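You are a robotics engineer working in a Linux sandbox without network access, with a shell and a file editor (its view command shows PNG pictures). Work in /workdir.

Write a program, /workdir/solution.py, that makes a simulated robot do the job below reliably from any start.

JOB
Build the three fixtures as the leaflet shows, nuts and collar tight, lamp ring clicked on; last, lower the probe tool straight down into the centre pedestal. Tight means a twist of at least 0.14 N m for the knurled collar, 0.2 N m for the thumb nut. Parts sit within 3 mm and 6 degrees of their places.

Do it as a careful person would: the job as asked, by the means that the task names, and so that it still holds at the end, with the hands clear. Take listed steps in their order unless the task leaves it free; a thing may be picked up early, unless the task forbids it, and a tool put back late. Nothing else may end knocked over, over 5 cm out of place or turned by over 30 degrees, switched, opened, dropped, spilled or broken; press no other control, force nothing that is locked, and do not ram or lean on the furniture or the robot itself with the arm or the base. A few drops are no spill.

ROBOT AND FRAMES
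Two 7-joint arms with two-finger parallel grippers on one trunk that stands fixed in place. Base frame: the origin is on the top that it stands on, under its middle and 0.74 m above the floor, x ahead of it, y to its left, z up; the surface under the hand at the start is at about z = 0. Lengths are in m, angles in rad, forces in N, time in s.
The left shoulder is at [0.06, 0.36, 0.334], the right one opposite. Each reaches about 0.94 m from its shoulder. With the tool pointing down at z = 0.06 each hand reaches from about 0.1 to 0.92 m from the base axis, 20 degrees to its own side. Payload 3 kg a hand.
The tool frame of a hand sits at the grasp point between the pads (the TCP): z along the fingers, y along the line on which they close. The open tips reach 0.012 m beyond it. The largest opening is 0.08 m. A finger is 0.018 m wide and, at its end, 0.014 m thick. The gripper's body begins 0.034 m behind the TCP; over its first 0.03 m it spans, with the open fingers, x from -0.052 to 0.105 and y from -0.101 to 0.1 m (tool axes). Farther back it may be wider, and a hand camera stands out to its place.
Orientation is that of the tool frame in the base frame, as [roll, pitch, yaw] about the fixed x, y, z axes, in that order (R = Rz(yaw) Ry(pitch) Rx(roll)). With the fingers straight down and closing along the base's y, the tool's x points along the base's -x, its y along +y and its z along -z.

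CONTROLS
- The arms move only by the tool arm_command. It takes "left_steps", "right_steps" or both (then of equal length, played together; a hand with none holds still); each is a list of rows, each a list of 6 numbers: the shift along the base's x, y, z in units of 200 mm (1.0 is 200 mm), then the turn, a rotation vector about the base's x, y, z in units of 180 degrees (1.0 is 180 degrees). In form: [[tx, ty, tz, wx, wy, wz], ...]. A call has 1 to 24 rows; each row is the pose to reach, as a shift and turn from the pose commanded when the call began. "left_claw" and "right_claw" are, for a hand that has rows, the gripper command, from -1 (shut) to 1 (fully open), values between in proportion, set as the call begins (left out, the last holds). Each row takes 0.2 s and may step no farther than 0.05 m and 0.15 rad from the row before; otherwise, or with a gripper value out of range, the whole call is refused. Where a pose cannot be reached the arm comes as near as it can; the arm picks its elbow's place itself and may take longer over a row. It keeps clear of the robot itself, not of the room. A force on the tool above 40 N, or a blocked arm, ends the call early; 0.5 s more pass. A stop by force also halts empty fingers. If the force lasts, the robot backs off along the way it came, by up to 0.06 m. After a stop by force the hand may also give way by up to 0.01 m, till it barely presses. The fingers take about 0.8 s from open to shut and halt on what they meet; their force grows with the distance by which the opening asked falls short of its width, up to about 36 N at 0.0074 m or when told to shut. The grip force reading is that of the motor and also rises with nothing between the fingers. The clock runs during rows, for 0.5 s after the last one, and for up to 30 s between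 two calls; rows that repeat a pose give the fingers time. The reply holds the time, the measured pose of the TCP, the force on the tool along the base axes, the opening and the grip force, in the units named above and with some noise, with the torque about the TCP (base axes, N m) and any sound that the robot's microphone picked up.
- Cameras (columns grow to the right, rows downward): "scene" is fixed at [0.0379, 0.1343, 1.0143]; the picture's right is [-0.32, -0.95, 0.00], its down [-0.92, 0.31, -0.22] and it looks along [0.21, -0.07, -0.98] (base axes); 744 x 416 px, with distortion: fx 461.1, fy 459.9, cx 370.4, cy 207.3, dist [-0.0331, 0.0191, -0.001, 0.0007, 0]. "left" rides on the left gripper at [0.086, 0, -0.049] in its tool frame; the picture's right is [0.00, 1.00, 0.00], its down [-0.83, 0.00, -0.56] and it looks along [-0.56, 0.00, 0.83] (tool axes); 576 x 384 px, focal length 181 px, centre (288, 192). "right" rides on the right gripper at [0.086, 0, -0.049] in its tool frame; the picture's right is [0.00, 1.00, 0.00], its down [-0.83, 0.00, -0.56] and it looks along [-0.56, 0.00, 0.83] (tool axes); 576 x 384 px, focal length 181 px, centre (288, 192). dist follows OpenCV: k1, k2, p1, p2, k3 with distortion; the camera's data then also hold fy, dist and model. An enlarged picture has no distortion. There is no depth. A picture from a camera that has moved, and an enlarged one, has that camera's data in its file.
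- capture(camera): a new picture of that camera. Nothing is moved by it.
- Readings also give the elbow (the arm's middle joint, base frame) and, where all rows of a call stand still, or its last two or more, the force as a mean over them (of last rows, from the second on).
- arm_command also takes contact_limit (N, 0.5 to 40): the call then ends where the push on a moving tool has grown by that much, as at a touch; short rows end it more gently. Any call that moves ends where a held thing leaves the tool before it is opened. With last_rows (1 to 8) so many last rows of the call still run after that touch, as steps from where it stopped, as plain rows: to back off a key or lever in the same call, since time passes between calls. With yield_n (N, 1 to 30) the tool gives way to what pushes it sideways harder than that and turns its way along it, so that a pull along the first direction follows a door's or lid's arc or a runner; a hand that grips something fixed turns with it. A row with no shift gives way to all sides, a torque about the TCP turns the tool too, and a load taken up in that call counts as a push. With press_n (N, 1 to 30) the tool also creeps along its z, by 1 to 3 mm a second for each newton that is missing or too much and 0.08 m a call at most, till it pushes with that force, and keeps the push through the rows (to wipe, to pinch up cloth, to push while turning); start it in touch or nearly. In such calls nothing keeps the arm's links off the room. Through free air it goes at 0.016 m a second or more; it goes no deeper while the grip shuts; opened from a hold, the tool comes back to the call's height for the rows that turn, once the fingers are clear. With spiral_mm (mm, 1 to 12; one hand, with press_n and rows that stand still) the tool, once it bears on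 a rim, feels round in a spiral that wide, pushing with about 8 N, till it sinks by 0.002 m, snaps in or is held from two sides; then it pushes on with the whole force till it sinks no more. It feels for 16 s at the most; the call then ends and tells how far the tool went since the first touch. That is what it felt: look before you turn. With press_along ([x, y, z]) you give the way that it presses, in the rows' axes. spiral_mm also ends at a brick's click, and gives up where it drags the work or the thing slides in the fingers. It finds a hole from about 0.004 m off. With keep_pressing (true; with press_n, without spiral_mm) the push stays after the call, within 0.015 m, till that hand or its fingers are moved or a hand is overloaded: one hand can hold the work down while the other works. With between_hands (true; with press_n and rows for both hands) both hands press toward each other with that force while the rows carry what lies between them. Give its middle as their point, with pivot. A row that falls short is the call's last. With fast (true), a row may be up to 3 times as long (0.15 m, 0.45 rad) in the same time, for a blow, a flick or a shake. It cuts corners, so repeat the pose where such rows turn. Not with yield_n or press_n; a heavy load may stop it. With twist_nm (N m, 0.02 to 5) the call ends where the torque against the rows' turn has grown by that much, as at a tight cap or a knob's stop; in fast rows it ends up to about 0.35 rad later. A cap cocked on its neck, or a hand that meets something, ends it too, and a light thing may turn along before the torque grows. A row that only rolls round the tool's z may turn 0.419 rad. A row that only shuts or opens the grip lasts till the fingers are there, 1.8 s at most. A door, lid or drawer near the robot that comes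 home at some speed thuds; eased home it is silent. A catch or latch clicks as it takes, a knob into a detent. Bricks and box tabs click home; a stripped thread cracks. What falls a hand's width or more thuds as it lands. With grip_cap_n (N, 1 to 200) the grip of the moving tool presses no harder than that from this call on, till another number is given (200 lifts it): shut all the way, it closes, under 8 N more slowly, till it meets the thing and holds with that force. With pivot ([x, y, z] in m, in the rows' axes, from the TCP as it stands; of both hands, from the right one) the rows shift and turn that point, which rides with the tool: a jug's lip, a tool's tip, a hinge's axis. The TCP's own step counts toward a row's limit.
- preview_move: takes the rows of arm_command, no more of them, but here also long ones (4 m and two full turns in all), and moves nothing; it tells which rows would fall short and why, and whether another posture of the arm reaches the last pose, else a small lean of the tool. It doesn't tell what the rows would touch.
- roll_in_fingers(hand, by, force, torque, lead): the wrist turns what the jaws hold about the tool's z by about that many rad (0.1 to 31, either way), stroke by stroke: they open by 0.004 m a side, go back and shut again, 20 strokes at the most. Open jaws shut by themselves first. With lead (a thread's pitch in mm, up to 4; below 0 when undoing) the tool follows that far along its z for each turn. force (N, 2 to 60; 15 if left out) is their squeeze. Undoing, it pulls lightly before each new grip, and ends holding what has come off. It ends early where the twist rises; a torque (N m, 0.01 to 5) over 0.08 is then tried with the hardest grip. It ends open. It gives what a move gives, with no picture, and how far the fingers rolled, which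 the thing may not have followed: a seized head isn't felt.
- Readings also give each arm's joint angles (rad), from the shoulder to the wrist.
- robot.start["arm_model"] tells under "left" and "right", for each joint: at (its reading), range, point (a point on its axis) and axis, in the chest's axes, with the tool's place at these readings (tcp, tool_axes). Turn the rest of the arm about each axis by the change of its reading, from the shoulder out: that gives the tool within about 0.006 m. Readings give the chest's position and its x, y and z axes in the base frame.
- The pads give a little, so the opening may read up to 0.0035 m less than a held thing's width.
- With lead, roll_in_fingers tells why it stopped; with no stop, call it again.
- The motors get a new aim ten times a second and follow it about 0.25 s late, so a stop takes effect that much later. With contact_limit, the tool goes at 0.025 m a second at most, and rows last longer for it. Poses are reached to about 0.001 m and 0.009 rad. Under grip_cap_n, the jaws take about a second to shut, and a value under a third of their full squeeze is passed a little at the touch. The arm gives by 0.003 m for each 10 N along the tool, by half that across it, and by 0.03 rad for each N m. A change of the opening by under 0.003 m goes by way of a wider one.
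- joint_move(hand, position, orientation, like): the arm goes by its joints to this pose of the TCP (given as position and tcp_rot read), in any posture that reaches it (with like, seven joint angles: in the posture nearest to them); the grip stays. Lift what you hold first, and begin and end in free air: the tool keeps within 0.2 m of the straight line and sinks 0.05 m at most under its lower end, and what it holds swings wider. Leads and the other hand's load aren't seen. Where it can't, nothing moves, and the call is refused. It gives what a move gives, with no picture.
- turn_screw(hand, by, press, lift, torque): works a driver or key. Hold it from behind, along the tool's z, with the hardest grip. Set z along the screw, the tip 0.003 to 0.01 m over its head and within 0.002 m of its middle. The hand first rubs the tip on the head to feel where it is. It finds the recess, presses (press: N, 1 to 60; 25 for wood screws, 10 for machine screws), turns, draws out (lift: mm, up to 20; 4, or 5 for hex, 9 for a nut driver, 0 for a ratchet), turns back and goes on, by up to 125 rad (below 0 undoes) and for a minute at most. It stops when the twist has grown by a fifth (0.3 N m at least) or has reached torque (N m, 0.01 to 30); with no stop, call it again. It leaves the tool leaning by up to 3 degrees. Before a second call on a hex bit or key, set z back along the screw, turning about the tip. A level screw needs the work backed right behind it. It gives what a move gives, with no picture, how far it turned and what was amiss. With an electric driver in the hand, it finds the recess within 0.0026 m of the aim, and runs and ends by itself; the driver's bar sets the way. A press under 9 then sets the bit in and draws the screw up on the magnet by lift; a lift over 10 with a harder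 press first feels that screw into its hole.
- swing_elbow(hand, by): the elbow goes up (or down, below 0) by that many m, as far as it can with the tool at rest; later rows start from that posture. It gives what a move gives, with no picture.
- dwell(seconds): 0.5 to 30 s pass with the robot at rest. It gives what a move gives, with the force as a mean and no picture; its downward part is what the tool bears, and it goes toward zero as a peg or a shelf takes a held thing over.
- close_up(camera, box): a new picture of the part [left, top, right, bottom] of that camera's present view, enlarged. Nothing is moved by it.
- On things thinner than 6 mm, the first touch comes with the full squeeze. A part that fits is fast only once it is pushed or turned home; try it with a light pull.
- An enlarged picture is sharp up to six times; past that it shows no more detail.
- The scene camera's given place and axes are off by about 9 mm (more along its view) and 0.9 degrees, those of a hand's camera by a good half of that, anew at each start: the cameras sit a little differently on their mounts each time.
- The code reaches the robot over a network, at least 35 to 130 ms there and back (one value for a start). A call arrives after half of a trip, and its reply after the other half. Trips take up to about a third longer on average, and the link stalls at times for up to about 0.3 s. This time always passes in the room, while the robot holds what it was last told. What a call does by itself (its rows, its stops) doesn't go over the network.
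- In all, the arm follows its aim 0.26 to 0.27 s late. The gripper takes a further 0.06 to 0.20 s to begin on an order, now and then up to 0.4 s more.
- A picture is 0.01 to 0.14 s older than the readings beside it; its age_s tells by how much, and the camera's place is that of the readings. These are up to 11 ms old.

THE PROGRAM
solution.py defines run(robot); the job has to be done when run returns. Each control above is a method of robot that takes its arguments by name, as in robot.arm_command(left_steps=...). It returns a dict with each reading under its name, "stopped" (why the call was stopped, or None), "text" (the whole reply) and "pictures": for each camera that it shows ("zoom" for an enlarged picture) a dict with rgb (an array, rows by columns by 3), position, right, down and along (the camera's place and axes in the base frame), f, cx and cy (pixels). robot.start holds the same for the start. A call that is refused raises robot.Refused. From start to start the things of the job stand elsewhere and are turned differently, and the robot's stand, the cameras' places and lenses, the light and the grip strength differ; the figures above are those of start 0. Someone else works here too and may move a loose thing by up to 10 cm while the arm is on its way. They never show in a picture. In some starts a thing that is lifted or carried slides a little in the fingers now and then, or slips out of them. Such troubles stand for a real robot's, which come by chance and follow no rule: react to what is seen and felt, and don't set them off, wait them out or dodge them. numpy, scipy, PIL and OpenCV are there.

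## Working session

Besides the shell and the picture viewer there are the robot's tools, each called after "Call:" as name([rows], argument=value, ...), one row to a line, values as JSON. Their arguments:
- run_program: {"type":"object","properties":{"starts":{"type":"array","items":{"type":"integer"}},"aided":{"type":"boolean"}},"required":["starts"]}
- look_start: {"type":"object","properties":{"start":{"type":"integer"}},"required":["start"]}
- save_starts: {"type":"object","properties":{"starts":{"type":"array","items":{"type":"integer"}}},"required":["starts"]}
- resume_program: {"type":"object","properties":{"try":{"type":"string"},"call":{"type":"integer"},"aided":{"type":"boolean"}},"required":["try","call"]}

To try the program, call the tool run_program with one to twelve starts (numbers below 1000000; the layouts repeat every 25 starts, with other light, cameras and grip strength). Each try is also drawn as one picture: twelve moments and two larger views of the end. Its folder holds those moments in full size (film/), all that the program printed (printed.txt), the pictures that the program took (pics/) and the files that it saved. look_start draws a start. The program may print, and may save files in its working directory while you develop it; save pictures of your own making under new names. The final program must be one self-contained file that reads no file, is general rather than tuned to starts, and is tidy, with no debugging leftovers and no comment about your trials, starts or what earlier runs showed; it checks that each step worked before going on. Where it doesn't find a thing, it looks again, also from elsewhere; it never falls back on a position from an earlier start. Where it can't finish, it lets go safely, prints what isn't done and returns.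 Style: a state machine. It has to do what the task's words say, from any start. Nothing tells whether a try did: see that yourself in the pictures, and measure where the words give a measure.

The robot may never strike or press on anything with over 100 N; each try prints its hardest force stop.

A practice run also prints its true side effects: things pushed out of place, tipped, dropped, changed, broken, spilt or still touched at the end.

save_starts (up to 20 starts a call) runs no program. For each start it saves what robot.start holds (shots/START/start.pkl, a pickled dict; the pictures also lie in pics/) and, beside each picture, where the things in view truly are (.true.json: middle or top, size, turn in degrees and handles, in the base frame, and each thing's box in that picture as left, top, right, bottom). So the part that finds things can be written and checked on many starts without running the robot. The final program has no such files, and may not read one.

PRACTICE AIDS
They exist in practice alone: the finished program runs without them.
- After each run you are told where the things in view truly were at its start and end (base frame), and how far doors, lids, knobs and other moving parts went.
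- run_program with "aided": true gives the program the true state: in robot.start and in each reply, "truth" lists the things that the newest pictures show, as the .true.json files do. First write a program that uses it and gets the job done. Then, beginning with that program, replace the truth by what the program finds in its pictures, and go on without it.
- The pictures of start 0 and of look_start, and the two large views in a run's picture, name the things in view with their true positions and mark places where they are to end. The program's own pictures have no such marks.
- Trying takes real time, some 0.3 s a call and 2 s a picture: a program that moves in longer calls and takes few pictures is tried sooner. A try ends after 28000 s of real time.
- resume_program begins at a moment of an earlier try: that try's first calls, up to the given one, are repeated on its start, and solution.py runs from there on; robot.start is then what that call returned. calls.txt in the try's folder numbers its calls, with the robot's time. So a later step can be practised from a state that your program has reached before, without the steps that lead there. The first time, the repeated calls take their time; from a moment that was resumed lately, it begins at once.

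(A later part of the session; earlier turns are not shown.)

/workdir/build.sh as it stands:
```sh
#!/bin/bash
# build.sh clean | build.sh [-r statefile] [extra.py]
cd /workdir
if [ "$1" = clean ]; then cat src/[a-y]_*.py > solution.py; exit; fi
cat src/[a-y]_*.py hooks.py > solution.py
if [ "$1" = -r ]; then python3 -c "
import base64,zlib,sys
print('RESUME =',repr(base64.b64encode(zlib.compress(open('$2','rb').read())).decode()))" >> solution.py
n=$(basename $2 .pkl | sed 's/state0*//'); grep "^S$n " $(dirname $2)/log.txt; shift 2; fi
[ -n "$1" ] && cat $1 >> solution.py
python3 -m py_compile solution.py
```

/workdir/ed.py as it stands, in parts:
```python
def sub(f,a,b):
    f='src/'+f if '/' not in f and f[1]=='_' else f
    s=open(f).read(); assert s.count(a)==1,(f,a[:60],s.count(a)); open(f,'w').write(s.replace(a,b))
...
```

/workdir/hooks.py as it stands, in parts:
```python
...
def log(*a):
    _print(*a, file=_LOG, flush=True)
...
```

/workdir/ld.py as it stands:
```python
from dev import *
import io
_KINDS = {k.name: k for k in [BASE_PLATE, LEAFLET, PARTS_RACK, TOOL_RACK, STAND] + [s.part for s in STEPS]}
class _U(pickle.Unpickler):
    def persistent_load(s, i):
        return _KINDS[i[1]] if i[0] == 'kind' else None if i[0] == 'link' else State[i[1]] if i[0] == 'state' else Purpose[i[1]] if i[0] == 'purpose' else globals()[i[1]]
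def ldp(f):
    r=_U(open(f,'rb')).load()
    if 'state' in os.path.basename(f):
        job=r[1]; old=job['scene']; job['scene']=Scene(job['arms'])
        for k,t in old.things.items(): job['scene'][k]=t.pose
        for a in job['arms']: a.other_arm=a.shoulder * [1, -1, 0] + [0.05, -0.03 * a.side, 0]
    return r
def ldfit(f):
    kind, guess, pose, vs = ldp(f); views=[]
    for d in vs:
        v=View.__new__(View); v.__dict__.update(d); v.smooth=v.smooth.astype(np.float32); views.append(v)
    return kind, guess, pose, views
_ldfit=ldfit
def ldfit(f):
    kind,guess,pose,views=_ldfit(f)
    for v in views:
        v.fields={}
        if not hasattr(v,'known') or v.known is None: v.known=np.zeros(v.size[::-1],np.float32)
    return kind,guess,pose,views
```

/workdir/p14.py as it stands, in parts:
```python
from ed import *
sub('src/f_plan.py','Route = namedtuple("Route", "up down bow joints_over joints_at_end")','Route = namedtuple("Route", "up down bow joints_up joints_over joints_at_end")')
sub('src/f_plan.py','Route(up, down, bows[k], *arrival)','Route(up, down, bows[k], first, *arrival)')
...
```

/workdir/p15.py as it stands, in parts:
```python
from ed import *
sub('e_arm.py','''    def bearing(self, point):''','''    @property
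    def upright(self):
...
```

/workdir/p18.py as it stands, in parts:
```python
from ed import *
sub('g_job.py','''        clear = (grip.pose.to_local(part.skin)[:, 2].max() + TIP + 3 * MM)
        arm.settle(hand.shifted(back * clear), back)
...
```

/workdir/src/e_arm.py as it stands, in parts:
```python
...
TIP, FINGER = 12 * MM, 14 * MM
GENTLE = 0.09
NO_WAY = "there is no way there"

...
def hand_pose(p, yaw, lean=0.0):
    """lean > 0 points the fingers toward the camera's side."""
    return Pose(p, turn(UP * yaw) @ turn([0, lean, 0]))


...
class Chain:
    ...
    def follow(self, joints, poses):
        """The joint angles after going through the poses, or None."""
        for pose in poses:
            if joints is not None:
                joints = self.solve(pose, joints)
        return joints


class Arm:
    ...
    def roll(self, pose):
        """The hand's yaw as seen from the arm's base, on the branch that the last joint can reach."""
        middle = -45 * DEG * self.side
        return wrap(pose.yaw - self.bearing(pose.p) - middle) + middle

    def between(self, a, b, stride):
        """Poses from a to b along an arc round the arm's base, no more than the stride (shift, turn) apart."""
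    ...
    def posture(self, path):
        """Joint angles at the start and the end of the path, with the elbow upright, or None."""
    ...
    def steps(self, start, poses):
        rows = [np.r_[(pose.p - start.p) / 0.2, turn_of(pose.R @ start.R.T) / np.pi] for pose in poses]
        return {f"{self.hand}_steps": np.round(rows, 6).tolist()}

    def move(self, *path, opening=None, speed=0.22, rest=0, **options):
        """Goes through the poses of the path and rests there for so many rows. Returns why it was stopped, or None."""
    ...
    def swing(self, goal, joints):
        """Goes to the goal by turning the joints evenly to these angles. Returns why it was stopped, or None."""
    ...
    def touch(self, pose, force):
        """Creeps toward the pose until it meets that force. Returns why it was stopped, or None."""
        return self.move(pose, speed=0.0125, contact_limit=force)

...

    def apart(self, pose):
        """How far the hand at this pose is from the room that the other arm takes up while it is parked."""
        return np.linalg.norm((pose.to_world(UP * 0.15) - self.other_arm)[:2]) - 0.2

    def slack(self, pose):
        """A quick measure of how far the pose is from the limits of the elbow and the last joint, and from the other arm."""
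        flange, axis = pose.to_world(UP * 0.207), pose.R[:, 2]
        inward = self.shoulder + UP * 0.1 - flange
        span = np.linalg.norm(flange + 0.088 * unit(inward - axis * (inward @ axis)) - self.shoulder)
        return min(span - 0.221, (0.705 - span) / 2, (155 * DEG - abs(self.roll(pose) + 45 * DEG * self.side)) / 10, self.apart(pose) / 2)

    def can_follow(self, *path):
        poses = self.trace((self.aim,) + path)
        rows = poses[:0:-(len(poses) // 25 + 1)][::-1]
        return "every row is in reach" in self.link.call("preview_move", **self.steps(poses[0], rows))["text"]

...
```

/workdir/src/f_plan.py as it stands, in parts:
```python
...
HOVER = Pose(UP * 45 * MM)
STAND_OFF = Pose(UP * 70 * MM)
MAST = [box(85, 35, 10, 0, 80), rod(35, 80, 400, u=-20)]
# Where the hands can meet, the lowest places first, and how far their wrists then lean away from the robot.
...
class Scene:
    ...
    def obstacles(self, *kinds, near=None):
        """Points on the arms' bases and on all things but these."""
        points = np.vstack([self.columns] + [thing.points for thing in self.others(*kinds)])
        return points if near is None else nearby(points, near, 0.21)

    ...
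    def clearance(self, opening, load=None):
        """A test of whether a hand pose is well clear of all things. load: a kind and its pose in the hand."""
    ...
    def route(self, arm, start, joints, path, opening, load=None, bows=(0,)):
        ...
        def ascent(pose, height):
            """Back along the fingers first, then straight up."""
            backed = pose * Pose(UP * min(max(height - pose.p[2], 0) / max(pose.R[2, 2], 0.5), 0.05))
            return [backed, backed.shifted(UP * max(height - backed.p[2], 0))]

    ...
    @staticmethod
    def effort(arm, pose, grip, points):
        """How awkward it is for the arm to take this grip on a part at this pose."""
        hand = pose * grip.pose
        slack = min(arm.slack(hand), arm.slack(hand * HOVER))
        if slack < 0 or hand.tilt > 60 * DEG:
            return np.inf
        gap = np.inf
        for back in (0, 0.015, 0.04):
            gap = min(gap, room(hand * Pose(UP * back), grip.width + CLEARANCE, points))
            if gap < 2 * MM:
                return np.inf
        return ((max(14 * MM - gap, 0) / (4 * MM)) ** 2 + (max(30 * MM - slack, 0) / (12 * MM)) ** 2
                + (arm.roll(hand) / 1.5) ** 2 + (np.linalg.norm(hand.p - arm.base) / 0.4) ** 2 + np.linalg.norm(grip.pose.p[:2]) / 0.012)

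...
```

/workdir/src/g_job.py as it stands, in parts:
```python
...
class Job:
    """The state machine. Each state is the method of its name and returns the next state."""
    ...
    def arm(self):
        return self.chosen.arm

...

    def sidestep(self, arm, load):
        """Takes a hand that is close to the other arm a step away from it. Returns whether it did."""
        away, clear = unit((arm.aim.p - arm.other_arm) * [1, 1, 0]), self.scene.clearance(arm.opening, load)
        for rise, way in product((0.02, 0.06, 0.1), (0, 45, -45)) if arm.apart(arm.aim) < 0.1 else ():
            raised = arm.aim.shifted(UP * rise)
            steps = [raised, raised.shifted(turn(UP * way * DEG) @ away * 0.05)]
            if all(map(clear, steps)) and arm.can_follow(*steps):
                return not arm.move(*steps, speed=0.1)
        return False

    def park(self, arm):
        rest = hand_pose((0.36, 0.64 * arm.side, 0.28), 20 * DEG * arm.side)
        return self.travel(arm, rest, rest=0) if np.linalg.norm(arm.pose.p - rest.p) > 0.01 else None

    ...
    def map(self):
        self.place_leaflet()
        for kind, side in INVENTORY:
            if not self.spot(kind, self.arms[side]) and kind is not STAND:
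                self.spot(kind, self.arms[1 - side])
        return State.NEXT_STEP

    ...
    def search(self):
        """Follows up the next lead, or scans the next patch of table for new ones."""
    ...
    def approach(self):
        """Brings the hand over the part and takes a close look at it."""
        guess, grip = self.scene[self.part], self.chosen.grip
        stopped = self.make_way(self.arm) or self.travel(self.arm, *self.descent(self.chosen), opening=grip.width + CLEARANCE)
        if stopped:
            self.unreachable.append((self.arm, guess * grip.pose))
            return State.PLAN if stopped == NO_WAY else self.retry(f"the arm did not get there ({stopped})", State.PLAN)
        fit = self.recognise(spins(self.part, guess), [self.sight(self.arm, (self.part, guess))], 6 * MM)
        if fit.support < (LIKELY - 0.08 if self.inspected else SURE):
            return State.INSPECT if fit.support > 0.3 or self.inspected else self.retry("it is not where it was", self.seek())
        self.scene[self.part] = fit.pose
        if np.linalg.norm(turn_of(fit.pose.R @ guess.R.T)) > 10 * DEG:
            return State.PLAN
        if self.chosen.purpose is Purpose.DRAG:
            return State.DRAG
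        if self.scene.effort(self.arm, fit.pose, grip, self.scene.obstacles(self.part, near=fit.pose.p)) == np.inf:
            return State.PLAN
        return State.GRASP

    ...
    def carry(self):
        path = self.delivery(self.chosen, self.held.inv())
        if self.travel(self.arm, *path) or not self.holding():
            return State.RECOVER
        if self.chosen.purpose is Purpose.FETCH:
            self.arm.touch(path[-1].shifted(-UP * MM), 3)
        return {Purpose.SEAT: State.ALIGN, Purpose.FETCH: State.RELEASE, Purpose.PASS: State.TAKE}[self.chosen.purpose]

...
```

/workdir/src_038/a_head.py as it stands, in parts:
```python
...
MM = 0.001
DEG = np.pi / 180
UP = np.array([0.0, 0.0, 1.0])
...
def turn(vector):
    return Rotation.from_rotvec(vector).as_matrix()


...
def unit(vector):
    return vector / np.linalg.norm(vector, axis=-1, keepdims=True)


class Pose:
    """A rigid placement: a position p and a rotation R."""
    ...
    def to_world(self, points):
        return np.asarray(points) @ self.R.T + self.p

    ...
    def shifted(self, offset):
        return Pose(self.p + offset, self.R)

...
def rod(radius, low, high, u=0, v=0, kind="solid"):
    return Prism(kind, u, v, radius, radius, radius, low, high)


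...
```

```bash
cd /workdir && cat > x.py <<'E'
def links(arm,q):
    link,pts=Pose(),[]
    for R, point in zip(turn(arm.chain.axes * (q - arm.chain.at)[:, None]), arm.chain.points):
        pts.append(link.to_world(point)); link = link * Pose(point - R @ point, R)
    return np.array(pts)
def run(robot):
    job = Job(robot); arm, other = job.arms
    other.move(hand_pose((0.45,-0.3,0.3),0)); other.move(hand_pose((0.36,-0.64,0.28),-20*DEG))
    for y in (0.15,0.05,-0.05):
      for yaw,lean in ((-45,0),(-135,0),(45,0),(-180,20),(-180,40),(-135,40),(-90,40),(0,-20),(0,-40),(0,30),(-45,30),(90,30),(-90,-30)):
        def at(x,z=0.03): return hand_pose((x,y,z),yaw*DEG,lean*DEG)
        top=at(0.36,0.2); p=arm.posture([top])
        if not p or arm.swing(top,p[0]): log(y,yaw,lean,'no top'); continue
        xs=np.arange(0.32,-0.06,-0.02)
        rows=[at(0.35,0.14),at(0.34,0.08)]+[at(x) for x in xs]
        t = robot.preview_move(**arm.steps(arm.aim, rows))["text"]
        m=re.search(r'\(row (\d+): (.*?); short by ([\d.]+)',t)
        if not m: log('R',y,yaw,lean,'free'); continue
        k=int(m[1])-1; q=arm.chain.follow(arm.joints,rows[:k+1])
        pose=rows[k].shifted([float(m[3]),0,0])
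        log('R',y,yaw,lean,'x %.0f'%(pose.p[0]*1000),m[2][:40],'flange',np.round(pose.to_world(UP*0.207)*1000), 'wrist',None if q is None else np.round((links(arm,q)[5]+[float(m[3]),0,0])*1000),'slack %.3f'%arm.slack(pose))
E
./build.sh x.py
```

```text
(no output)
```

Call:
run_program(starts=[7])

```text
start 7: the program ran to its end; ended at 112 s after 76 calls; force stops 0; side effects: none; picture: runs/042_start7/film.png
truly, at the start (base frame, m): rotary base middle [0.267, 0.237, 0.009], turned -90.0 degrees; steel plate middle [0.347, 0.206, 0.011], turned -91.0 degrees; chrome barrel middle [0.405, 0.288, 0.022], turned -90.0 degrees; blue ring middle [0.144, 0.238, 0.005], turned -102.0 degrees; brass core middle [0.405, 0.246, 0.02], turned -90.0 degrees; trial key tool middle [0.405, -0.325, 0.056], turned -90.0 degrees; pedestal block middle [0.293, -0.416, 0.02], turned -111.0 degrees; green cell middle [0.311, 0.366, 0.013], turned -97.0 degrees; spring contact middle [0.405, 0.204, 0.024], turned -90.0 degrees; pedestal barrel middle [0.405, 0.162, 0.035], turned -90.0 degrees; trial probe tool middle [0.405, -0.269, 0.047], turned -90.0 degrees; nest base middle [0.185, -0.333, 0.006], turned -84.0 degrees; reader housing middle [0.319, -0.294, 0.007], turned -96.0 degrees; trial stylus tool middle [0.405, -0.381, 0.047], turned -90.0 degrees; knurled collar middle [0.322, 0.32, 0.007], turned -55.0 degrees; lamp ring middle [0.179, 0.384, 0.005], turned -117.0 degrees
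truly, at the end (base frame, m): rotary base middle [0.267, 0.237, 0.009], turned -90.0 degrees; chrome barrel middle [0.405, 0.288, 0.022], turned -90.0 degrees; blue ring middle [0.144, 0.238, 0.005], turned -102.0 degrees; brass core middle [0.405, 0.246, 0.02], turned -90.0 degrees; trial key tool middle [0.405, -0.325, 0.056], turned -90.0 degrees; pedestal block middle [0.293, -0.416, 0.02], turned -111.0 degrees; spring contact middle [0.405, 0.204, 0.024], turned -90.0 degrees; pedestal barrel middle [0.405, 0.162, 0.035], turned -90.0 degrees; trial probe tool middle [0.405, -0.269, 0.047], turned -90.0 degrees; nest base middle [0.185, -0.333, 0.006], turned -84.0 degrees; reader housing middle [0.319, -0.294, 0.007], turned -96.0 degrees; trial stylus tool middle [0.405, -0.381, 0.047], turned -90.0 degrees; thumb nut middle [0.482, 0.35, 0.009], turned -95.0 degrees; thumb nut middle [0.464, -0.382, 0.009], turned -69.0 degrees; leaflet middle [0.582, 0.083, 0.133], turned -80.0 degrees; tape measure middle [0.685, -0.52, 0.033], turned -110.0 degrees
```

```bash
cd /workdir && grep -E "^R|no top" runs/042_start7/log.txt
```

```text
R 0.15 -45 0 free
R 0.15 -135 0 free
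R 0.15 45 0 free
R 0.15 -180 20 free
0.15 -180 40 no top
R 0.15 -135 40 x 134 the arm would meet the robot's body flange [ 40.  56. 189.] wrist [ 92. 100. 245.] slack 0.030
R 0.15 -90 40 x 42 the arm would meet the robot's body flange [ 42.  17. 189.] wrist [ 68.  82. 243.] slack 0.069
R 0.15 0 -20 x 130 the arm would meet the robot's body flange [ 59. 150. 225.] wrist None slack -0.058
0.15 0 -40 no top
R 0.15 0 30 free
R 0.15 -45 30 free
R 0.15 90 30 x 122 joint 4, 5 at its end (1 is at the shoul flange [122. 253. 209.] wrist None slack -0.049
R 0.15 -90 -30 x 141 the arm would meet the robot's body flange [141. 253. 209.] wrist None slack -0.052
R 0.05 -45 0 x 117 the arm would meet the robot's body flange [117.  50. 237.] wrist [104. 138. 237.] slack 0.026
R 0.05 -135 0 x 72 the arm would meet the robot's body flange [ 72.  50. 237.] wrist [ 59. 138. 237.] slack 0.021
R 0.05 45 0 x 114 the arm would meet the robot's body flange [114.  50. 237.] wrist [ 88. 135. 237.] slack -0.026
R 0.05 -180 20 x 90 the arm would meet the robot's body flange [ 19.  50. 225.] wrist [ 98.  79. 253.] slack 0.027
R 0.05 -180 40 x 167 the arm would meet the robot's body flange [ 34.  50. 189.] wrist [100.  67. 244.] slack 0.040
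R 0.05 -135 40 x 124 the arm would meet the robot's body flange [ 30. -44. 189.] wrist [ 75.   7. 245.] slack 0.088
R 0.05 -90 40 x 144 the arm would meet the robot's body flange [144. -83. 189.] wrist [148. -15. 245.] slack 0.073
R 0.05 0 -20 x 149 the arm would meet the robot's body flange [ 78.  50. 225.] wrist [117. 129. 239.] slack 0.027
R 0.05 0 -40 x 321 the arm would meet the robot's body flange [188.  50. 189.] wrist [219. 128. 215.] slack 0.075
R 0.05 0 30 x 66 the arm would meet the robot's body flange [169.  50. 209.] wrist [ 98.  79. 251.] slack 0.037
R 0.05 -45 30 x 97 the arm would meet the robot's body flange [170. -23. 209.] wrist [139.  48. 251.] slack 0.094
0.05 90 30 no top
R 0.05 -90 -30 x 92 the arm would meet the robot's body flange [ 92. 153. 209.] wrist [ 47.  88. 247.] slack -0.007
R -0.05 -45 0 x 125 the arm would meet the robot's body flange [125. -50. 237.] wrist [115.  38. 237.] slack 0.070
R -0.05 -135 0 x 124 the arm would meet the robot's body flange [124. -50. 237.] wrist [121.  38. 237.] slack 0.070
R -0.05 45 0 x 149 the arm would meet the robot's body flange [149. -50. 237.] wrist [123.  35. 237.] slack -0.022
R -0.05 -180 20 x 85 the arm would meet the robot's body flange [ 14. -50. 225.] wrist [ 84.  -2. 250.] slack 0.074
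R -0.05 -180 40 x 169 the arm would meet the robot's body flange [ 36. -50. 189.] wrist [ 99. -18. 241.] slack 0.071
R -0.05 -135 40 x 161 the arm would meet the robot's body flange [  67. -144.  189.] wrist [ 99. -83. 244.] slack 0.036
R -0.05 -90 40 x 96 the arm would meet the robot's body flange [  96. -183.  189.] wrist [ 106. -116.  245.] slack 0.022
R -0.05 0 -20 x 150 the arm would meet the robot's body flange [ 79. -50. 225.] wrist [118.  28. 239.] slack 0.057
R -0.05 0 -40 x 310 the arm would meet the robot's body flange [177. -50. 189.] wrist [209.  28. 215.] slack 0.078
R -0.05 0 30 x 66 the arm would meet the robot's body flange [169. -50. 209.] wrist [105.  -2. 246.] slack 0.036
R -0.05 -45 30 x 56 the arm would meet the robot's body flange [ 129. -123.  209.] wrist [106. -48. 249.] slack 0.043
-0.05 90 30 no top
R -0.05 -90 -30 x 136 the arm would meet the robot's body flange [136.  53. 209.] wrist [118. -21. 253.] slack 0.070
```

```bash
cd /workdir && cat > p19.py <<'E'
from ed import *
between('e_arm.py','    def apart(self, pose):','    def can_follow','''    def wrist(self, pose):
        flange, axis = pose.to_world(UP * 0.207), pose.R[:, 2]
        inward = self.shoulder + UP * 0.1 - flange
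        return flange + 0.088 * unit(inward - axis * (inward @ axis))

    def apart(self, pose):
        """How far the arm at this pose is from the camera's mast, and from the room that the other arm takes up while parked."""
        reach, mast = (self.wrist(pose) - self.base)[:2], (MAST_FOOT - self.base)[:2]
        beside = np.linalg.norm(mast - reach * np.clip(mast @ reach / (reach @ reach), 0, 1))
        return min(np.linalg.norm((pose.to_world(UP * 0.15) - self.other_arm)[:2]) - 0.2, 2 * (beside - 0.13))

    def slack(self, pose):
        """A quick measure of how far the pose is from the limits of the elbow and the last joint, and from the robot itself."""
        span = np.linalg.norm(self.wrist(pose) - self.shoulder)
        return min(span - 0.221, (0.705 - span) / 2, (155 * DEG - abs(self.roll(pose) + 45 * DEG * self.side)) / 10, self.apart(pose) / 2)

''')
sub('e_arm.py','''GENTLE = 0.09
''','''MAST_FOOT = np.array([-0.02, 0, 0])
GENTLE = 0.09
''')
sub('f_plan.py','rod(35, 80, 400, u=-20)]','rod(35, 80, 400, *MAST_FOOT[:2] / MM)]')
sub('f_plan.py','''            """Back along the fingers first, then straight up."""
            backed = pose * Pose(UP * min(max(height - pose.p[2], 0) / max(pose.R[2, 2], 0.5), 0.05))
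''','''            """Back along the fingers first, if the arm has room for that, then straight up."""
            backed = pose * Pose(UP * min(max(height - pose.p[2], 0) / max(pose.R[2, 2], 0.5), HOVER.p[2]))
            backed = pose if arm.slack(backed) < 0 and clear(pose) else backed
''')
sub('f_plan.py','''    def effort(arm, pose, grip, points):
        """How awkward it is for the arm to take this grip on a part at this pose."""''','''    def effort(arm, pose, grip, points, leeway=0.0):
        """How awkward it is for the arm to take this grip on a part at this pose. leeway: by how much the limits are eased."""''')
sub('f_plan.py','if slack < 0 or hand.tilt > 60 * DEG:','if slack < -leeway or hand.tilt > 60 * DEG:')
sub('f_plan.py','''            if gap < 2 * MM:
''','''            if gap < 2 * MM - leeway:
''')
sub('g_job.py','self.scene.obstacles(self.part, near=fit.pose.p)) == np.inf','self.scene.obstacles(self.part, near=fit.pose.p), MM) == np.inf')
between('g_job.py','    def sidestep(self, arm, load):','    def park','''    def sidestep(self, arm, load):
        """Takes a hand that is close to the mast or the other arm a step into the open. Returns whether it did."""
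        clear, apart = self.scene.clearance(arm.opening, load), arm.apart(arm.aim)
        paths = [[arm.aim.shifted(UP * rise + turn(UP * way * DEG)[:, 0] * length) for length in (0, 0.05)]
                 for rise, way in product((0.005, 0.02, 0.06, 0.1), range(0, 360, 45))]
        for path in sorted(paths, key=lambda path: path[1].p[2] / 4 - arm.apart(path[1])) if apart < 0.1 else ():
            if arm.apart(path[1]) > apart + 0.02 and all(map(clear, path)) and arm.can_follow(*path):
                return not arm.move(*path, speed=0.1)
        return False

''')
sub('g_job.py','self.arm.touch(path[-1].shifted(-UP * MM), 3)','self.arm.touch(path[-1].shifted(UP * 0.3 * MM), 3)')
E
python3 p19.py; cat t4.py | head -40; ls shots | tr '\n' ' '; ls runs/041_start7/state20*
```

```text
from dev import *
import time,sys
class FakeRobot:
    def __init__(s,st): s.start=pickle.load(open(f'shots/{st}/start.pkl','rb'))
_old=open('t4old.py').read() if os.path.exists('t4old.py') else ''
def job_of(st):
    job=Job(FakeRobot(st)); sc=job.scene
    ks={k.name:k for k in [BASE_PLATE,LEAFLET,PARTS_RACK,TOOL_RACK,STAND]+[s.part for s in STEPS]}
    for n,(p,R) in pickle.load(open(f'cache/map{st}.pkl','rb')).items(): sc[ks[n]]=Pose(p,R)
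    if STAND not in sc.things: sc[STAND]=Pose.level((0.33,0.213,0),-90*DEG)
    return job
if __name__=='__main__':
  cv2.setNumThreads(1)
  for st in map(int,sys.argv[1:]):
    job=job_of(st); sc=job.scene; out=[]; t0=time.time()
    for job.done,step in enumerate(STEPS):
        s=step.part.name[:6]; t1=time.time()
        for k in range(4):
            pose=sc[step.part]; r=job.plan(); p=job.chosen
            if r is not State.APPROACH: s+=' %s(%.0f,%.0f)'%(r.name,*pose.p[:2]*1000); break
            if p.purpose is Purpose.SEAT:
                g=[room(x*p.grip.pose,p.grip.width+CLEARANCE,sc.obstacles(step.part))*1000 for x in(pose,p.goal)]
                s+=' %s'%(p.arm.hand[0].upper())+(' gap%.0f/%.0f'%tuple(g) if min(g)<5 else ''); break
            s+=' %s-%s%.0f'%(p.purpose.name.lower(),p.arm.hand[0],p.grip.pose.tilt/DEG)+(str(((p.goal.p-pose.p)[:2]*1000).round()) if p.purpose is Purpose.DRAG else ''); sc[step.part]=p.goal
        sc[step.part]=Pose.level((sc[step.host]*step.seat).p,-90*DEG); (len(s)>9 or time.time()-t1>4) and out.append(s+' %.0fs'%(time.time()-t1))
    print(st,'; '.join(out),'%.0fs'%(time.time()-t0),flush=True)
0 1 10 11 2 3 4 5 6 7 8 9 runs/041_start7/state200.pkl
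runs/041_start7/state201.pkl
runs/041_start7/state203.pkl
runs/041_start7/state204.pkl
runs/041_start7/state205.pkl
runs/041_start7/state207.pkl
runs/041_start7/state209.pkl
```

```bash
cd /workdir && (python3 t4.py 0 1 2 3 4 5 > o1.txt 2>&1 &) ; python3 t10.py 041_start7:201 > o3.txt 2>&1; python3 t4.py 6 7 8 9 10 11 > o2.txt 2>&1; sleep 5; cat o3.txt o1.txt o2.txt
```

```text
041_start7:201 lamp ring (202.2 336.2 5.0 yaw -0.0 tilt 0.0)  fetch-l45 11s seat-r0
0 pedest fetch-r45 R 5s; second fetch-r15 L 7s; steel  fetch-l15 L 4s; blue r drag-l45[ 13. -58.] fetch-l35 L 6s; knurle R gap20/5 1s; lamp r fetch-l15 R 8s; reader fetch-r15 R 6s 47s
1 pedest fetch-r40 R 4s; nest b drag-r35[-10.  59.] L 1s; second fetch-r0 L 6s; blue r fetch-l40 L 6s; knurle R gap20/5 0s; reader fetch-r15 R 3s 27s
steel plate: there is no way to grip it
2 pedest fetch-r40 R 4s; nest b drag-r40[35. 49.] L 2s; second fetch-r15 L 6s; steel  INSPECT(325,172) 19s; blue r fetch-l45 L 4s; knurle R gap20/5 1s; lamp r fetch-l35 R 7s; reader fetch-r25 R 3s 53s
3 rotary R gap3/10 0s; pedest fetch-r15 R 2s; nest b fetch-r40 L 2s; second fetch-r25 L 3s; knurle fetch-l35 R gap20/5 6s; lamp r fetch-l25 R 4s; reader fetch-l0 R 2s 23s
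4 rotary fetch-l15 L 1s; pedest fetch-r40 R 1s; nest b fetch-r45 R 3s; second fetch-r25 L 3s; steel  drag-l17[-57. -18.] drag-l24[  6. -60.] drag-l15[  0. -60.] drag-l15[ -5. -60.] 3s; blue r fetch-l40 L 3s; knurle R gap20/5 0s; lamp r fetch-l40 R 6s; reader fetch-l0 R 3s 26s
5 pedest fetch-r15 R 1s; second fetch-r0 L 4s; steel  drag-r10[-117.  -57.] fetch-l15 L 10s; blue r fetch-l40 L 3s; spring L gap2/20 0s; knurle R gap20/5 0s; lamp r fetch-l25 R 4s; reader fetch-r15 R 2s 28s
6 pedest fetch-r35 R 2s; nest b drag-r35[ 4. 60.] L 2s; second fetch-r15 L 6s; steel  drag-l32[-48. -36.] drag-l27[ 25. -54.] drag-l25[-60.  -5.] drag-l18[-20. -56.] 7s; blue r drag-l50[-20. -56.] fetch-r25 L 7s; green  fetch-l25 R 5s; knurle R gap15/5 1s; lamp r fetch-l15 L 7s; reader fetch-r15 R 3s 48s
7 rotary R gap3/20 0s; pedest fetch-r25 R 2s; nest b drag-r50[ 3. 60.] fetch-r40 L 9s; second fetch-r25 L 6s; steel  fetch-l15 L 5s; blue r fetch-r25 L 6s; knurle R gap20/5 1s; lamp r drag-l50[ 27. -54.] fetch-l45 R 11s; reader fetch-r15 R gap3/20 4s 51s
8 pedest fetch-r50 R 2s; nest b fetch-l15 L 2s; second fetch-r25 L 3s; green  fetch-l40 R 3s; knurle R gap15/5 0s; reader fetch-r25 R 2s 19s
9 pedest fetch-r50 R 1s; nest b fetch-r35 L 1s; second fetch-r15 L gap4/13 2s; steel  fetch-l25 L 3s; blue r fetch-l35 L 3s; knurle R gap20/5 0s; lamp r fetch-l35 R 4s; reader fetch-l0 R 2s 21s
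10 pedest fetch-r50 R 1s; second fetch-r0 L 3s; steel  drag-l21[-28. -53.] drag-l22[-40. -45.] drag-l20[ -9. -59.] drag-l19[ -2. -60.] 4s; blue r fetch-l35 L 3s; green  fetch-l40 R 3s; knurle R gap20/5 0s; lamp r fetch-l25 R 4s; reader fetch-r35 R 2s 23s
11 pedest fetch-r15 R 1s; second fetch-r0 L 4s; steel  drag-l34[ 30. -52.] drag-r3[ 7. 60.] drag-l25[  6. -60.] drag-l15[-10.  59.] 3s; blue r drag-l40[ 10. -59.] fetch-l35 L 6s; knurle R gap20/5 0s; lamp r fetch-l15 R 4s; reader fetch-r25 R 2s 24s
```

```bash
cd /workdir && ./build.sh && cp -r src src_043
```

```text
(no output)
```

Call:
run_program(starts=[12,13])

```text
start 12: the program ran to its end; ended at 1752 s after 729 calls; force stops 0; side effects: none; picture: runs/043_start12/film.png
truly, at the start (base frame, m): rotary base middle [0.113, 0.183, 0.009], turned -108.0 degrees; steel plate middle [0.298, 0.197, 0.009], turned -63.0 degrees; chrome barrel middle [0.405, 0.288, 0.022], turned -90.0 degrees; brass core middle [0.405, 0.246, 0.02], turned -90.0 degrees; trial key tool middle [0.405, -0.325, 0.056], turned -90.0 degrees; pedestal block middle [0.326, -0.415, 0.02], turned -94.0 degrees; green cell middle [0.424, 0.38, 0.013], turned -58.0 degrees; spring contact middle [0.405, 0.204, 0.024], turned -90.0 degrees; pedestal barrel middle [0.405, 0.162, 0.035], turned -90.0 degrees; trial probe tool middle [0.405, -0.269, 0.047], turned -90.0 degrees; nest base middle [0.222, -0.333, 0.006], turned -91.0 degrees; reader housing middle [0.336, -0.31, 0.007], turned -84.0 degrees; trial stylus tool middle [0.405, -0.381, 0.047], turned -90.0 degrees; knurled collar middle [0.332, 0.288, 0.007], turned -91.0 degrees; thumb nut middle [0.491, 0.257, 0.009], turned -90.0 degrees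; thumb nut middle [0.479, -0.361, 0.009], turned -126.0 degrees
truly, at the end (base frame, m): rotary base middle [0.31, 0.068, 0.021], turned -90.0 degrees; steel plate middle [0.31, 0.082, 0.027], turned -90.0 degrees; chrome barrel middle [0.31, 0.082, 0.034], turned -90.0 degrees; blue ring middle [0.31, 0.082, 0.034], turned -160.0 degrees; brass core middle [0.31, 0.082, 0.045], turned -90.0 degrees; trial key tool middle [0.309, 0.082, 0.07], turned -90.0 degrees; pedestal block middle [0.321, -0.05, 0.032], turned -89.0 degrees; green cell middle [0.346, -0.049, 0.031], turned -57.0 degrees; spring contact middle [0.31, -0.05, 0.042], turned -89.0 degrees; pedestal barrel middle [0.31, -0.05, 0.063], turned -89.0 degrees; trial probe tool middle [0.31, -0.051, 0.094], turned -91.0 degrees; nest base middle [0.31, -0.172, 0.018], turned -90.0 degrees; reader housing middle [0.309, -0.157, 0.028], turned -90.0 degrees; trial stylus tool middle [0.314, -0.173, 0.057], turned -90.0 degrees; knurled collar middle [0.31, -0.05, 0.053], turned -93.0 degrees; lamp ring middle [0.31, -0.05, 0.092], turned 158.0 degrees
nest base: it could not be slid
green cell: it is not where it was

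start 13: the program ran to its end; ended at 2352 s after 778 calls; force stops 1, the hardest at 40 N; side effects: none; picture: runs/043_start13/film.png
truly, at the start (base frame, m): chrome barrel middle [0.405, 0.288, 0.022], turned -90.0 degrees; brass core middle [0.405, 0.246, 0.02], turned -90.0 degrees; trial key tool middle [0.405, -0.325, 0.056], turned -90.0 degrees; pedestal block middle [0.279, -0.468, 0.02], turned -98.0 degrees; green cell middle [0.367, 0.381, 0.013], turned -106.0 degrees; spring contact middle [0.405, 0.204, 0.024], turned -90.0 degrees; pedestal barrel middle [0.405, 0.162, 0.035], turned -90.0 degrees; trial probe tool middle [0.405, -0.269, 0.047], turned -90.0 degrees; nest base middle [0.207, -0.321, 0.006], turned -112.0 degrees; reader housing middle [0.314, -0.294, 0.007], turned -71.0 degrees; trial stylus tool middle [0.405, -0.381, 0.047], turned -90.0 degrees; knurled collar middle [0.317, 0.278, 0.007], turned -72.0 degrees; thumb nut middle [0.492, 0.334, 0.009], turned -112.0 degrees; thumb nut middle [0.523, -0.429, 0.009], turned -112.0 degrees; leaflet middle [0.545, -0.04, 0.133], turned -88.0 degrees; notebook middle [0.655, 0.43, 0.007], turned -82.0 degrees
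truly, at the end (base frame, m): rotary base middle [0.31, 0.068, 0.021], turned -90.0 degrees; steel plate middle [0.31, 0.082, 0.027], turned -90.0 degrees; chrome barrel middle [0.31, 0.082, 0.034], turned -91.0 degrees; blue ring middle [0.31, 0.082, 0.034], turned -69.0 degrees; brass core middle [0.31, 0.082, 0.045], turned -89.0 degrees; trial key tool middle [0.31, 0.082, 0.07], turned -90.0 degrees; pedestal block middle [0.321, -0.05, 0.032], turned -90.0 degrees; green cell middle [0.346, -0.05, 0.031], turned -105.0 degrees; spring contact middle [0.31, -0.05, 0.042], turned -90.0 degrees; pedestal barrel middle [0.31, -0.05, 0.063], turned -89.0 degrees; trial probe tool middle [0.311, -0.05, 0.094], turned -89.0 degrees; nest base middle [0.31, -0.172, 0.018], turned -90.0 degrees; reader housing middle [0.31, -0.157, 0.028], turned -90.0 degrees; trial stylus tool middle [0.315, -0.173, 0.057], turned -90.0 degrees; knurled collar middle [0.31, -0.05, 0.053], turned -74.0 degrees; lamp ring middle [0.31, -0.05, 0.092], turned -153.0 degrees
second thumb nut: it slipped out of the fingers
second thumb nut: it slipped out of the fingers
pedestal barrel: it slipped out of the fingers
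```

```bash
cd /workdir; ./ls1 runs/043_start12 runs/043_start13; ./lq runs/043_start12 "APPROACH nest" 16;  grep -B6 -A3 "passed its limit" runs/043_start13/log.txt | cut -c1-330; grep -h "twist at\|snap" runs/043*/log.txt | cut -c1-60,150-
```

```text
== runs/043_start12
S4 107s rotary base: fetchL insp seatL
S37 240s nest base: dragR search×2 insp dragR [could not be slid] search×2 insp fetchR seatR spiral
S93 1114s chrome barrel: seatL spiral
S103 1138s steel plate: insp fetchL seatL spiral
S156 1303s green cell: seatR insp [is not where was] search×2 insp seatL
S236 1782s stylus tool: seatR spiral
== runs/043_start13
S36 230s nest base: fetchR seatL spiral
S52 290s first thumb nut: seatL 40N! seatL
S69 1264s second thumb nut: fetchR [slipped out of fingers] search×2 insp seatL [slipped out of fingers] search×2 insp passR
S98 1664s chrome barrel: seatL spiral
S108 1695s steel plate: insp seatR spiral
S165 1885s pedestal barrel: seatL [slipped out of fingers] search×2 insp seatL
S237 2204s stylus tool: seatR spiral
S39 #139 APPROACH nest base right w-8 goal (278.1 -352.8 0.1 y-90.6 t0.0) DRAG
  FIT21 refine nest base sup 0.65 n251 d=[ 0.03 -0.35 -0.02] (221.8 -332.4 0.1 y89.3 t0.1)
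S40 #144 DRAG nest base 
  *#146 t264 r5  {cl: 3} -> (224.5 -333.2 23.9 y9.9 t35.1) o0.0 F[-0.1, -0.3, 0.6] TOUCH
  *#147 t267 r14  {cl: 14, press_n: 5, press_along: [0, 0, -1]} -> (280.8 -353.4 23.6 y9.9 t35.1) o0.0 F[-1.6, 0.7, 4.6] 
S41 #148 SEARCH nest base 
  FIT22 refine nest base sup 0.29 n678 d=[ 2.04 -1.12 -0.01] (223.9 -333.6 0.0 y-92.4 t0.1)
  *leads [ 270 -351    7] t0
S42 #154 SEARCH nest base 
S43 #154 INSPECT nest base 
  FIT24 refine nest base sup 0.60 n266 d=[-0.14 -0.21 -0.  ] (269.6 -351.1 0.4 y87.6 t0.0)
  FIT25 refine nest base sup 0.76 n174 d=[-0.18 -0.19 -0.02] (269.6 -351.0 13.0 y64.4 t180.0)
S45 #157 APPROACH nest base right w-8 goal (287.6 -408.4 0.3 y-92.3 t0.0) DRAG
  FIT29 refine nest base sup 0.63 n276 d=[ 0.04 -0.21 -0.05] (269.7 -351.4 0.3 y87.7 t0.0)
S46 #161 DRAG nest base 
  *#163 t292 r5  {cl: 3} -> (267.4 -351.4 23.4 y2.6 t24.9) o0.3 F[0.0, -0.5, 1.1] TOUCH
  *#210 t624 l0 roll_in_fingers {'by': 10, 'force': 20, 'torque': 0.3, 'lead': 1.0} -> (309.8 36.3 48.9 y-29.6 t0.6) o37.6 F[1.1, -1.0, 0.1] T[0.01, -0.03, 0.02] q[0.6,0.3,0.2,2.7,-0.3,0.2,0.6] fingers rolled: 10.001 | strokes: 7
   #211 t626 l2   -> (309.7 35.4 45.4 y-29.6 t0.1) o37.6 F[-0.2, 0.1, -0.1] T[0.03, -0.02, 0.02] q[0.6,0.3,0.2,2.7,-0.3,0.2,0.6] 
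  *#212 t674 l0 roll_in_fingers {'by': 10, 'force': 20, 'torque': 0.3, 'lead': 1.0} -> (310.1 36.0 49.1 y-62.4 t0.4) o37.6 F[-0.5, 0.2, 0.6] T[0.04, -0.01, 0.02] q[0.5,0.3,0.3,2.7,-0.4,0.2,0.1] fingers rolled: 10.001 | strokes: 6
   #213 t676 l2   -> (309.9 36.1 44.9 y-62.4 t0.3) o37.6 F[0.4, 0.0, -0.4] T[-0.01, 0.03, 0.0] q[0.5,0.3,0.3,2.7,-0.4,0.2,0.1] 
  *#214 t712 l0 roll_in_fingers {'by': 10, 'force': 20, 'torque': 0.3, 'lead': 1.0} -> (310.0 36.7 46.7 y84.1 t0.3) o38.1 F[1.0, -0.2, -0.4] T[0.0, 0.01, -0.02] q[-0.2,0.5,0.9,2.6,-1.1,0.5,-3.1] fingers rolled: 10.001 | strokes: 4
   #215 t713 l2   -> (309.4 36.4 44.2 y84.0 t0.3) o38.1 F[0.3, -0.1, 0.6] T[-0.01, -0.02, 0.02] q[-0.2,0.6,0.9,2.6,-1.1,0.5,-3.1] 
  *#216 t752 l0 roll_in_fingers {'by': 10, 'force': 20, 'torque': 0.3, 'lead': 1.0} -> (309.8 35.8 46.3 y-172.1 t0.1) o24.1 F[0.4, -0.6, -0.6] T[0.08, -0.01, -0.01] q[0.1,0.4,0.6,2.6,-0.8,0.3,-1.5] stopped: the force on the tool passed its limit at 40 N (the readings are from after the stop) | fingers rolled: 5.288 | strokes: 5
S60 #216 RELEASE first thumb nut real 879 height 2.81
   #217 t753 l1  {'left_claw': -0.19} -> (309.8 35.8 46.2 y-172.1 t0.1) o32.6 F[-0.2, 0.2, 0.1] T[-0.01, 0.0, -0.01] q[0.1,0.4,0.6,2.6,-0.8,0.3,-1.5] 
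   #218 t755 l5   -> (308.7 36.3 91.9 y-172.0 t0.1) o32.6 F[-0.7, -0.5, -0.8] T[0.01, -0.01, -0.01] q[-0.1,0.2,0.9,2.7,-0.5,0.4,-1.7] 
  *#244 t587 l0 roll_in_fingers {'by': 10, 'force': 20, 'tor -0.02, 0.0] q[-0.2,0.5,0.9,2.6,-1.1,0.4,-2.8] fingers rolled: 5.69 | strokes: 4 | stopped: the twist at the wrist rose to the torque asked for
  *#309 t982 l0 roll_in_fingers {'by': 10, 'force': 20, 'tor.02, 0.0, 0.01] q[0.8,0.7,0.4,1.9,-0.4,0.6,-0.5] fingers rolled: 1.204 | strokes: 5 | stopped: the twist at the wrist rose to the torque asked for
  *#573 t1510 r0 roll_in_fingers {'by': 10, 'force': 20, 'to, 0.03, 0.01] q[0.8,0.2,0.1,2.7,-0.1,0.2,-0.7] fingers rolled: 6.946 | strokes: 5 | stopped: the twist at the wrist rose to the torque asked for
  *#618 t1581 r6  {'contact_limit': 7} -> (309.9 -49.8 101.6] heard: snap | stop row 6: TOUCH
  *#248 t1200 l0 roll_in_fingers {'by': 10, 'force': 20, 'to, 0.0, 0.02] q[-0.1,0.5,0.8,2.6,-1.0,0.4,-2.3] fingers rolled: 7.54 | strokes: 5 | stopped: the twist at the wrist rose to the torque asked for
  *#380 t1639 l0 roll_in_fingers {'by': 10, 'force': 20, 'to.01, -0.01, -0.02] q[0.7,0.7,0.4,1.9,-0.5,0.6,-0.5] fingers rolled: 8.587 | strokes: 7 | stopped: the twist at the wrist rose to the torque asked for
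  *#620 t2105 r0 roll_in_fingers {'by': 10, 'force': 20, 'to.02, 0.0, 0.02] q[0.9,0.2,-0.0,2.7,0.0,0.2,-0.2] fingers rolled: 6.528 | strokes: 5 | stopped: the twist at the wrist rose to the torque asked for
  *#664 t2177 r6  {'contact_limit': 7} -> (310.0 -50.7 101.8] heard: snap | stop row 6: TOUCH
```

View /workdir/runs/043_start13/film.png

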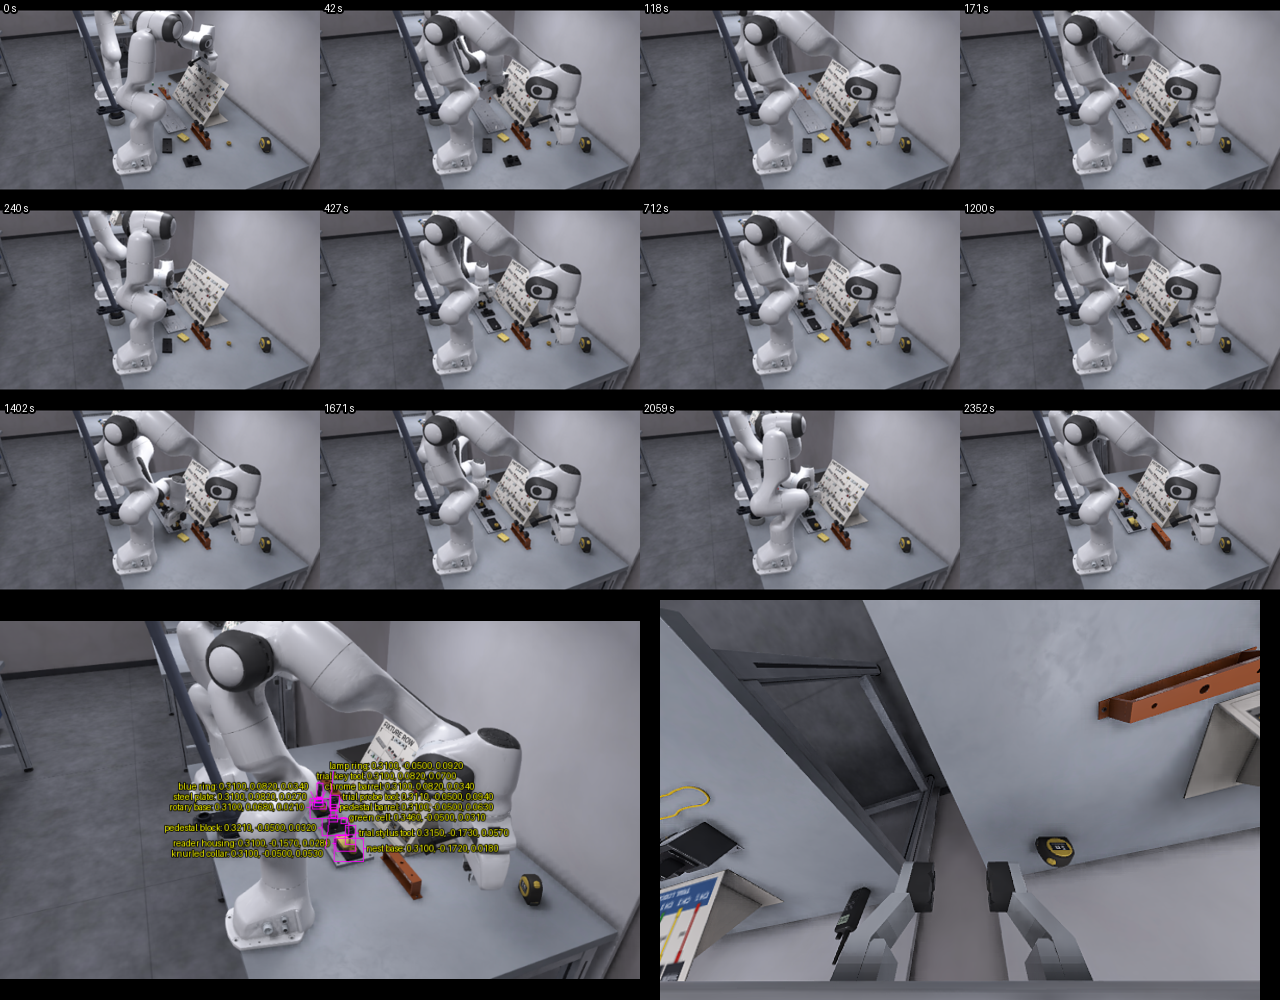

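```bash
cd /workdir && grep -E "roll_in|SCREW|RELEASE .*nut" runs/043_start13/log.txt runs/043_start12/log.txt | cut -d: -f2- | sed -E 's/\{.*\} ->//; s/F\[.*q\[[^]]*\]//; s/roll_in_fingers//; s/fingers rolled//' | cut -c1-130; ls *.py | tr '\n' ' '
```

```text
S59 #196 SCREW first thumb nut real 325 
  *#200 t387 l0   (309.9 36.0 42.3 y136.4 t0.4) o38.1  : 10.001 | strokes: 5
  *#202 t427 l0   (309.9 36.0 44.2 y103.1 t0.4) o37.9  : 10.001 | strokes: 4
  *#204 t476 l0   (310.0 35.9 43.5 y-110.1 t0.7) o37.8  : 10.001 | strokes: 5
  *#206 t519 l0   (310.0 35.9 45.0 y-144.0 t0.2) o38.3  : 10.001 | strokes: 5
  *#208 t567 l0   (309.3 35.6 48.6 y-177.4 t0.6) o37.7  : 10.001 | strokes: 5
  *#210 t624 l0   (309.8 36.3 48.9 y-29.6 t0.6) o37.6  : 10.001 | strokes: 7
  *#212 t674 l0   (310.1 36.0 49.1 y-62.4 t0.4) o37.6  : 10.001 | strokes: 6
  *#214 t712 l0   (310.0 36.7 46.7 y84.1 t0.3) o38.1  : 10.001 | strokes: 4
  *#216 t752 l0   (309.8 35.8 46.3 y-172.1 t0.1) o24.1  stopped: the force on the tool passed its limit at 40 N (the readings are 
S60 #216 RELEASE first thumb nut real 879 height 2.81
S65 #228 SCREW first thumb nut real 898 
  *#232 t808 l0   (309.9 35.8 48.4 y81.9 t0.2) o37.7  : 10.001 | strokes: 4
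  *#234 t860 l0   (310.1 36.4 48.0 y-130.9 t0.5) o37.8  : 10.001 | strokes: 5
  *#236 t906 l0   (309.6 35.8 48.7 y-164.3 t0.2) o37.9  : 10.001 | strokes: 5
  *#238 t954 l0   (308.6 37.5 47.9 y162.5 t0.3) o38.3  : 10.001 | strokes: 6
  *#240 t999 l0   (310.4 37.3 47.4 y129.8 t0.3) o38.0  : 10.001 | strokes: 5
  *#242 t1043 l0   (309.9 36.3 47.8 y97.3 t0.6) o38.6  : 10.001 | strokes: 4
  *#244 t1107 l0   (310.0 35.8 47.8 y-115.8 t0.2) o38.0  : 10.001 | strokes: 7
  *#246 t1159 l0   (309.7 36.6 47.8 y-147.4 t0.4) o38.3  : 10.001 | strokes: 6
  *#248 t1200 l0   (309.9 36.0 48.0 y137.7 t0.2) o38.7  : 7.54 | strokes: 5 | stopped: the twist at the wrist rose to the torque a
S66 #248 RELEASE first thumb nut real 1262 height 3.13
S94 #368 SCREW second thumb nut real 1423 
  *#372 t1449 l0   (309.8 -208.5 43.3 y122.2 t0.4) o38.0  : 10.001 | strokes: 4
  *#374 t1490 l0   (310.0 -209.1 44.2 y89.3 t0.4) o38.0  : 10.001 | strokes: 4
  *#376 t1540 l0   (310.0 -209.0 45.7 y-124.0 t0.4) o37.8  : 10.001 | strokes: 5
  *#378 t1583 l0   (310.3 -209.0 44.6 y-156.7 t0.3) o37.5  : 10.001 | strokes: 5
  *#380 t1639 l0   (310.2 -208.8 48.1 y-114.2 t0.4) o38.4  : 8.587 | strokes: 7 | stopped: the twist at the wrist rose to the torq
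S95 #380 RELEASE second thumb nut real 1662 height 0.67
S190 #614 SCREW knurled collar real 1982 
  *#618 t2059 r0   (310.1 -50.3 62.0 y-82.2 t0.3) o41.8  : 10.001 | strokes: 4
  *#620 t2105 r0   (310.0 -50.4 63.3 y58.9 t0.2) o42.1  : 6.528 | strokes: 5 | stopped: the twist at the wrist rose to the torque 
S72 #234 SCREW first thumb nut real 451 
  *#238 t467 l0   (309.8 36.0 43.1 y136.8 t0.3) o38.5  : 10.001 | strokes: 5
  *#240 t509 l0   (310.2 36.1 44.4 y103.1 t0.4) o38.4  : 10.001 | strokes: 4
  *#242 t558 l0   (310.1 35.8 44.1 y-110.6 t0.6) o38.4  : 10.001 | strokes: 5
  *#244 t587 l0   (310.0 36.1 45.0 y102.8 t0.1) o38.6  : 5.69 | strokes: 4 | stopped: the twist at the wrist rose to the torque as
S73 #244 RELEASE first thumb nut real 669 height 0.85
S81 #268 RELEASE second thumb nut real 719 height 1.09
S89 #293 SCREW second thumb nut real 764 
  *#297 t711 l0   (310.0 -209.2 41.8 y121.7 t0.9) o38.2  : 10.001 | strokes: 4
  *#299 t752 l0   (310.0 -208.8 43.8 y88.2 t0.5) o37.8  : 10.001 | strokes: 4
  *#301 t802 l0   (310.0 -209.1 43.3 y-124.8 t0.6) o37.9  : 10.001 | strokes: 5
  *#303 t845 l0   (309.8 -209.1 45.1 y-157.4 t0.4) o37.5  : 10.001 | strokes: 5
  *#305 t894 l0   (309.9 -209.0 47.6 y170.4 t0.1) o37.8  : 10.001 | strokes: 5
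  *#307 t942 l0   (309.5 -208.7 47.9 y137.7 t0.6) o37.6  : 10.001 | strokes: 5
  *#309 t982 l0   (310.0 -208.9 44.9 y-110.1 t0.4) o37.6  : 1.204 | strokes: 5 | stopped: the twist at the wrist rose to the torqu
S90 #309 RELEASE second thumb nut real 1112 height -2.22
S189 #567 SCREW knurled collar real 1504 
  *#571 t1462 r0   (309.9 -50.5 61.6 y-81.8 t0.1) o42.3  : 10.001 | strokes: 4
  *#573 t1510 r0   (310.0 -50.1 63.6 y98.2 t0.1) o43.1  : 6.946 | strokes: 5 | stopped: the twist at the wrist rose to the torque 
body.py cal0.py dev.py ed.py fa.py fv.py h1.py hooks.py k1.py k2.py kin.py ld.py lib0.py meas.py meas2.py meas3.py meas4.py mkset.py mont.py p1.py p10.py p11.py p12.py p13.py p14.py p15.py p16.py p17.py p18.py p19.py p2.py p3.py p4.py p5.py p6.py p7.py p8.py p9.py s1.py s2.py s3.py solution.py t1.py t10.py t11.py t11b.py t12.py t2.py t3.py t4.py t5.py t6.py t7.py t8.py t9.py tb.py tb2.py tn.py ts.py ts2.py vis0.py x.py x1.py xdrop.py xk.py 
```

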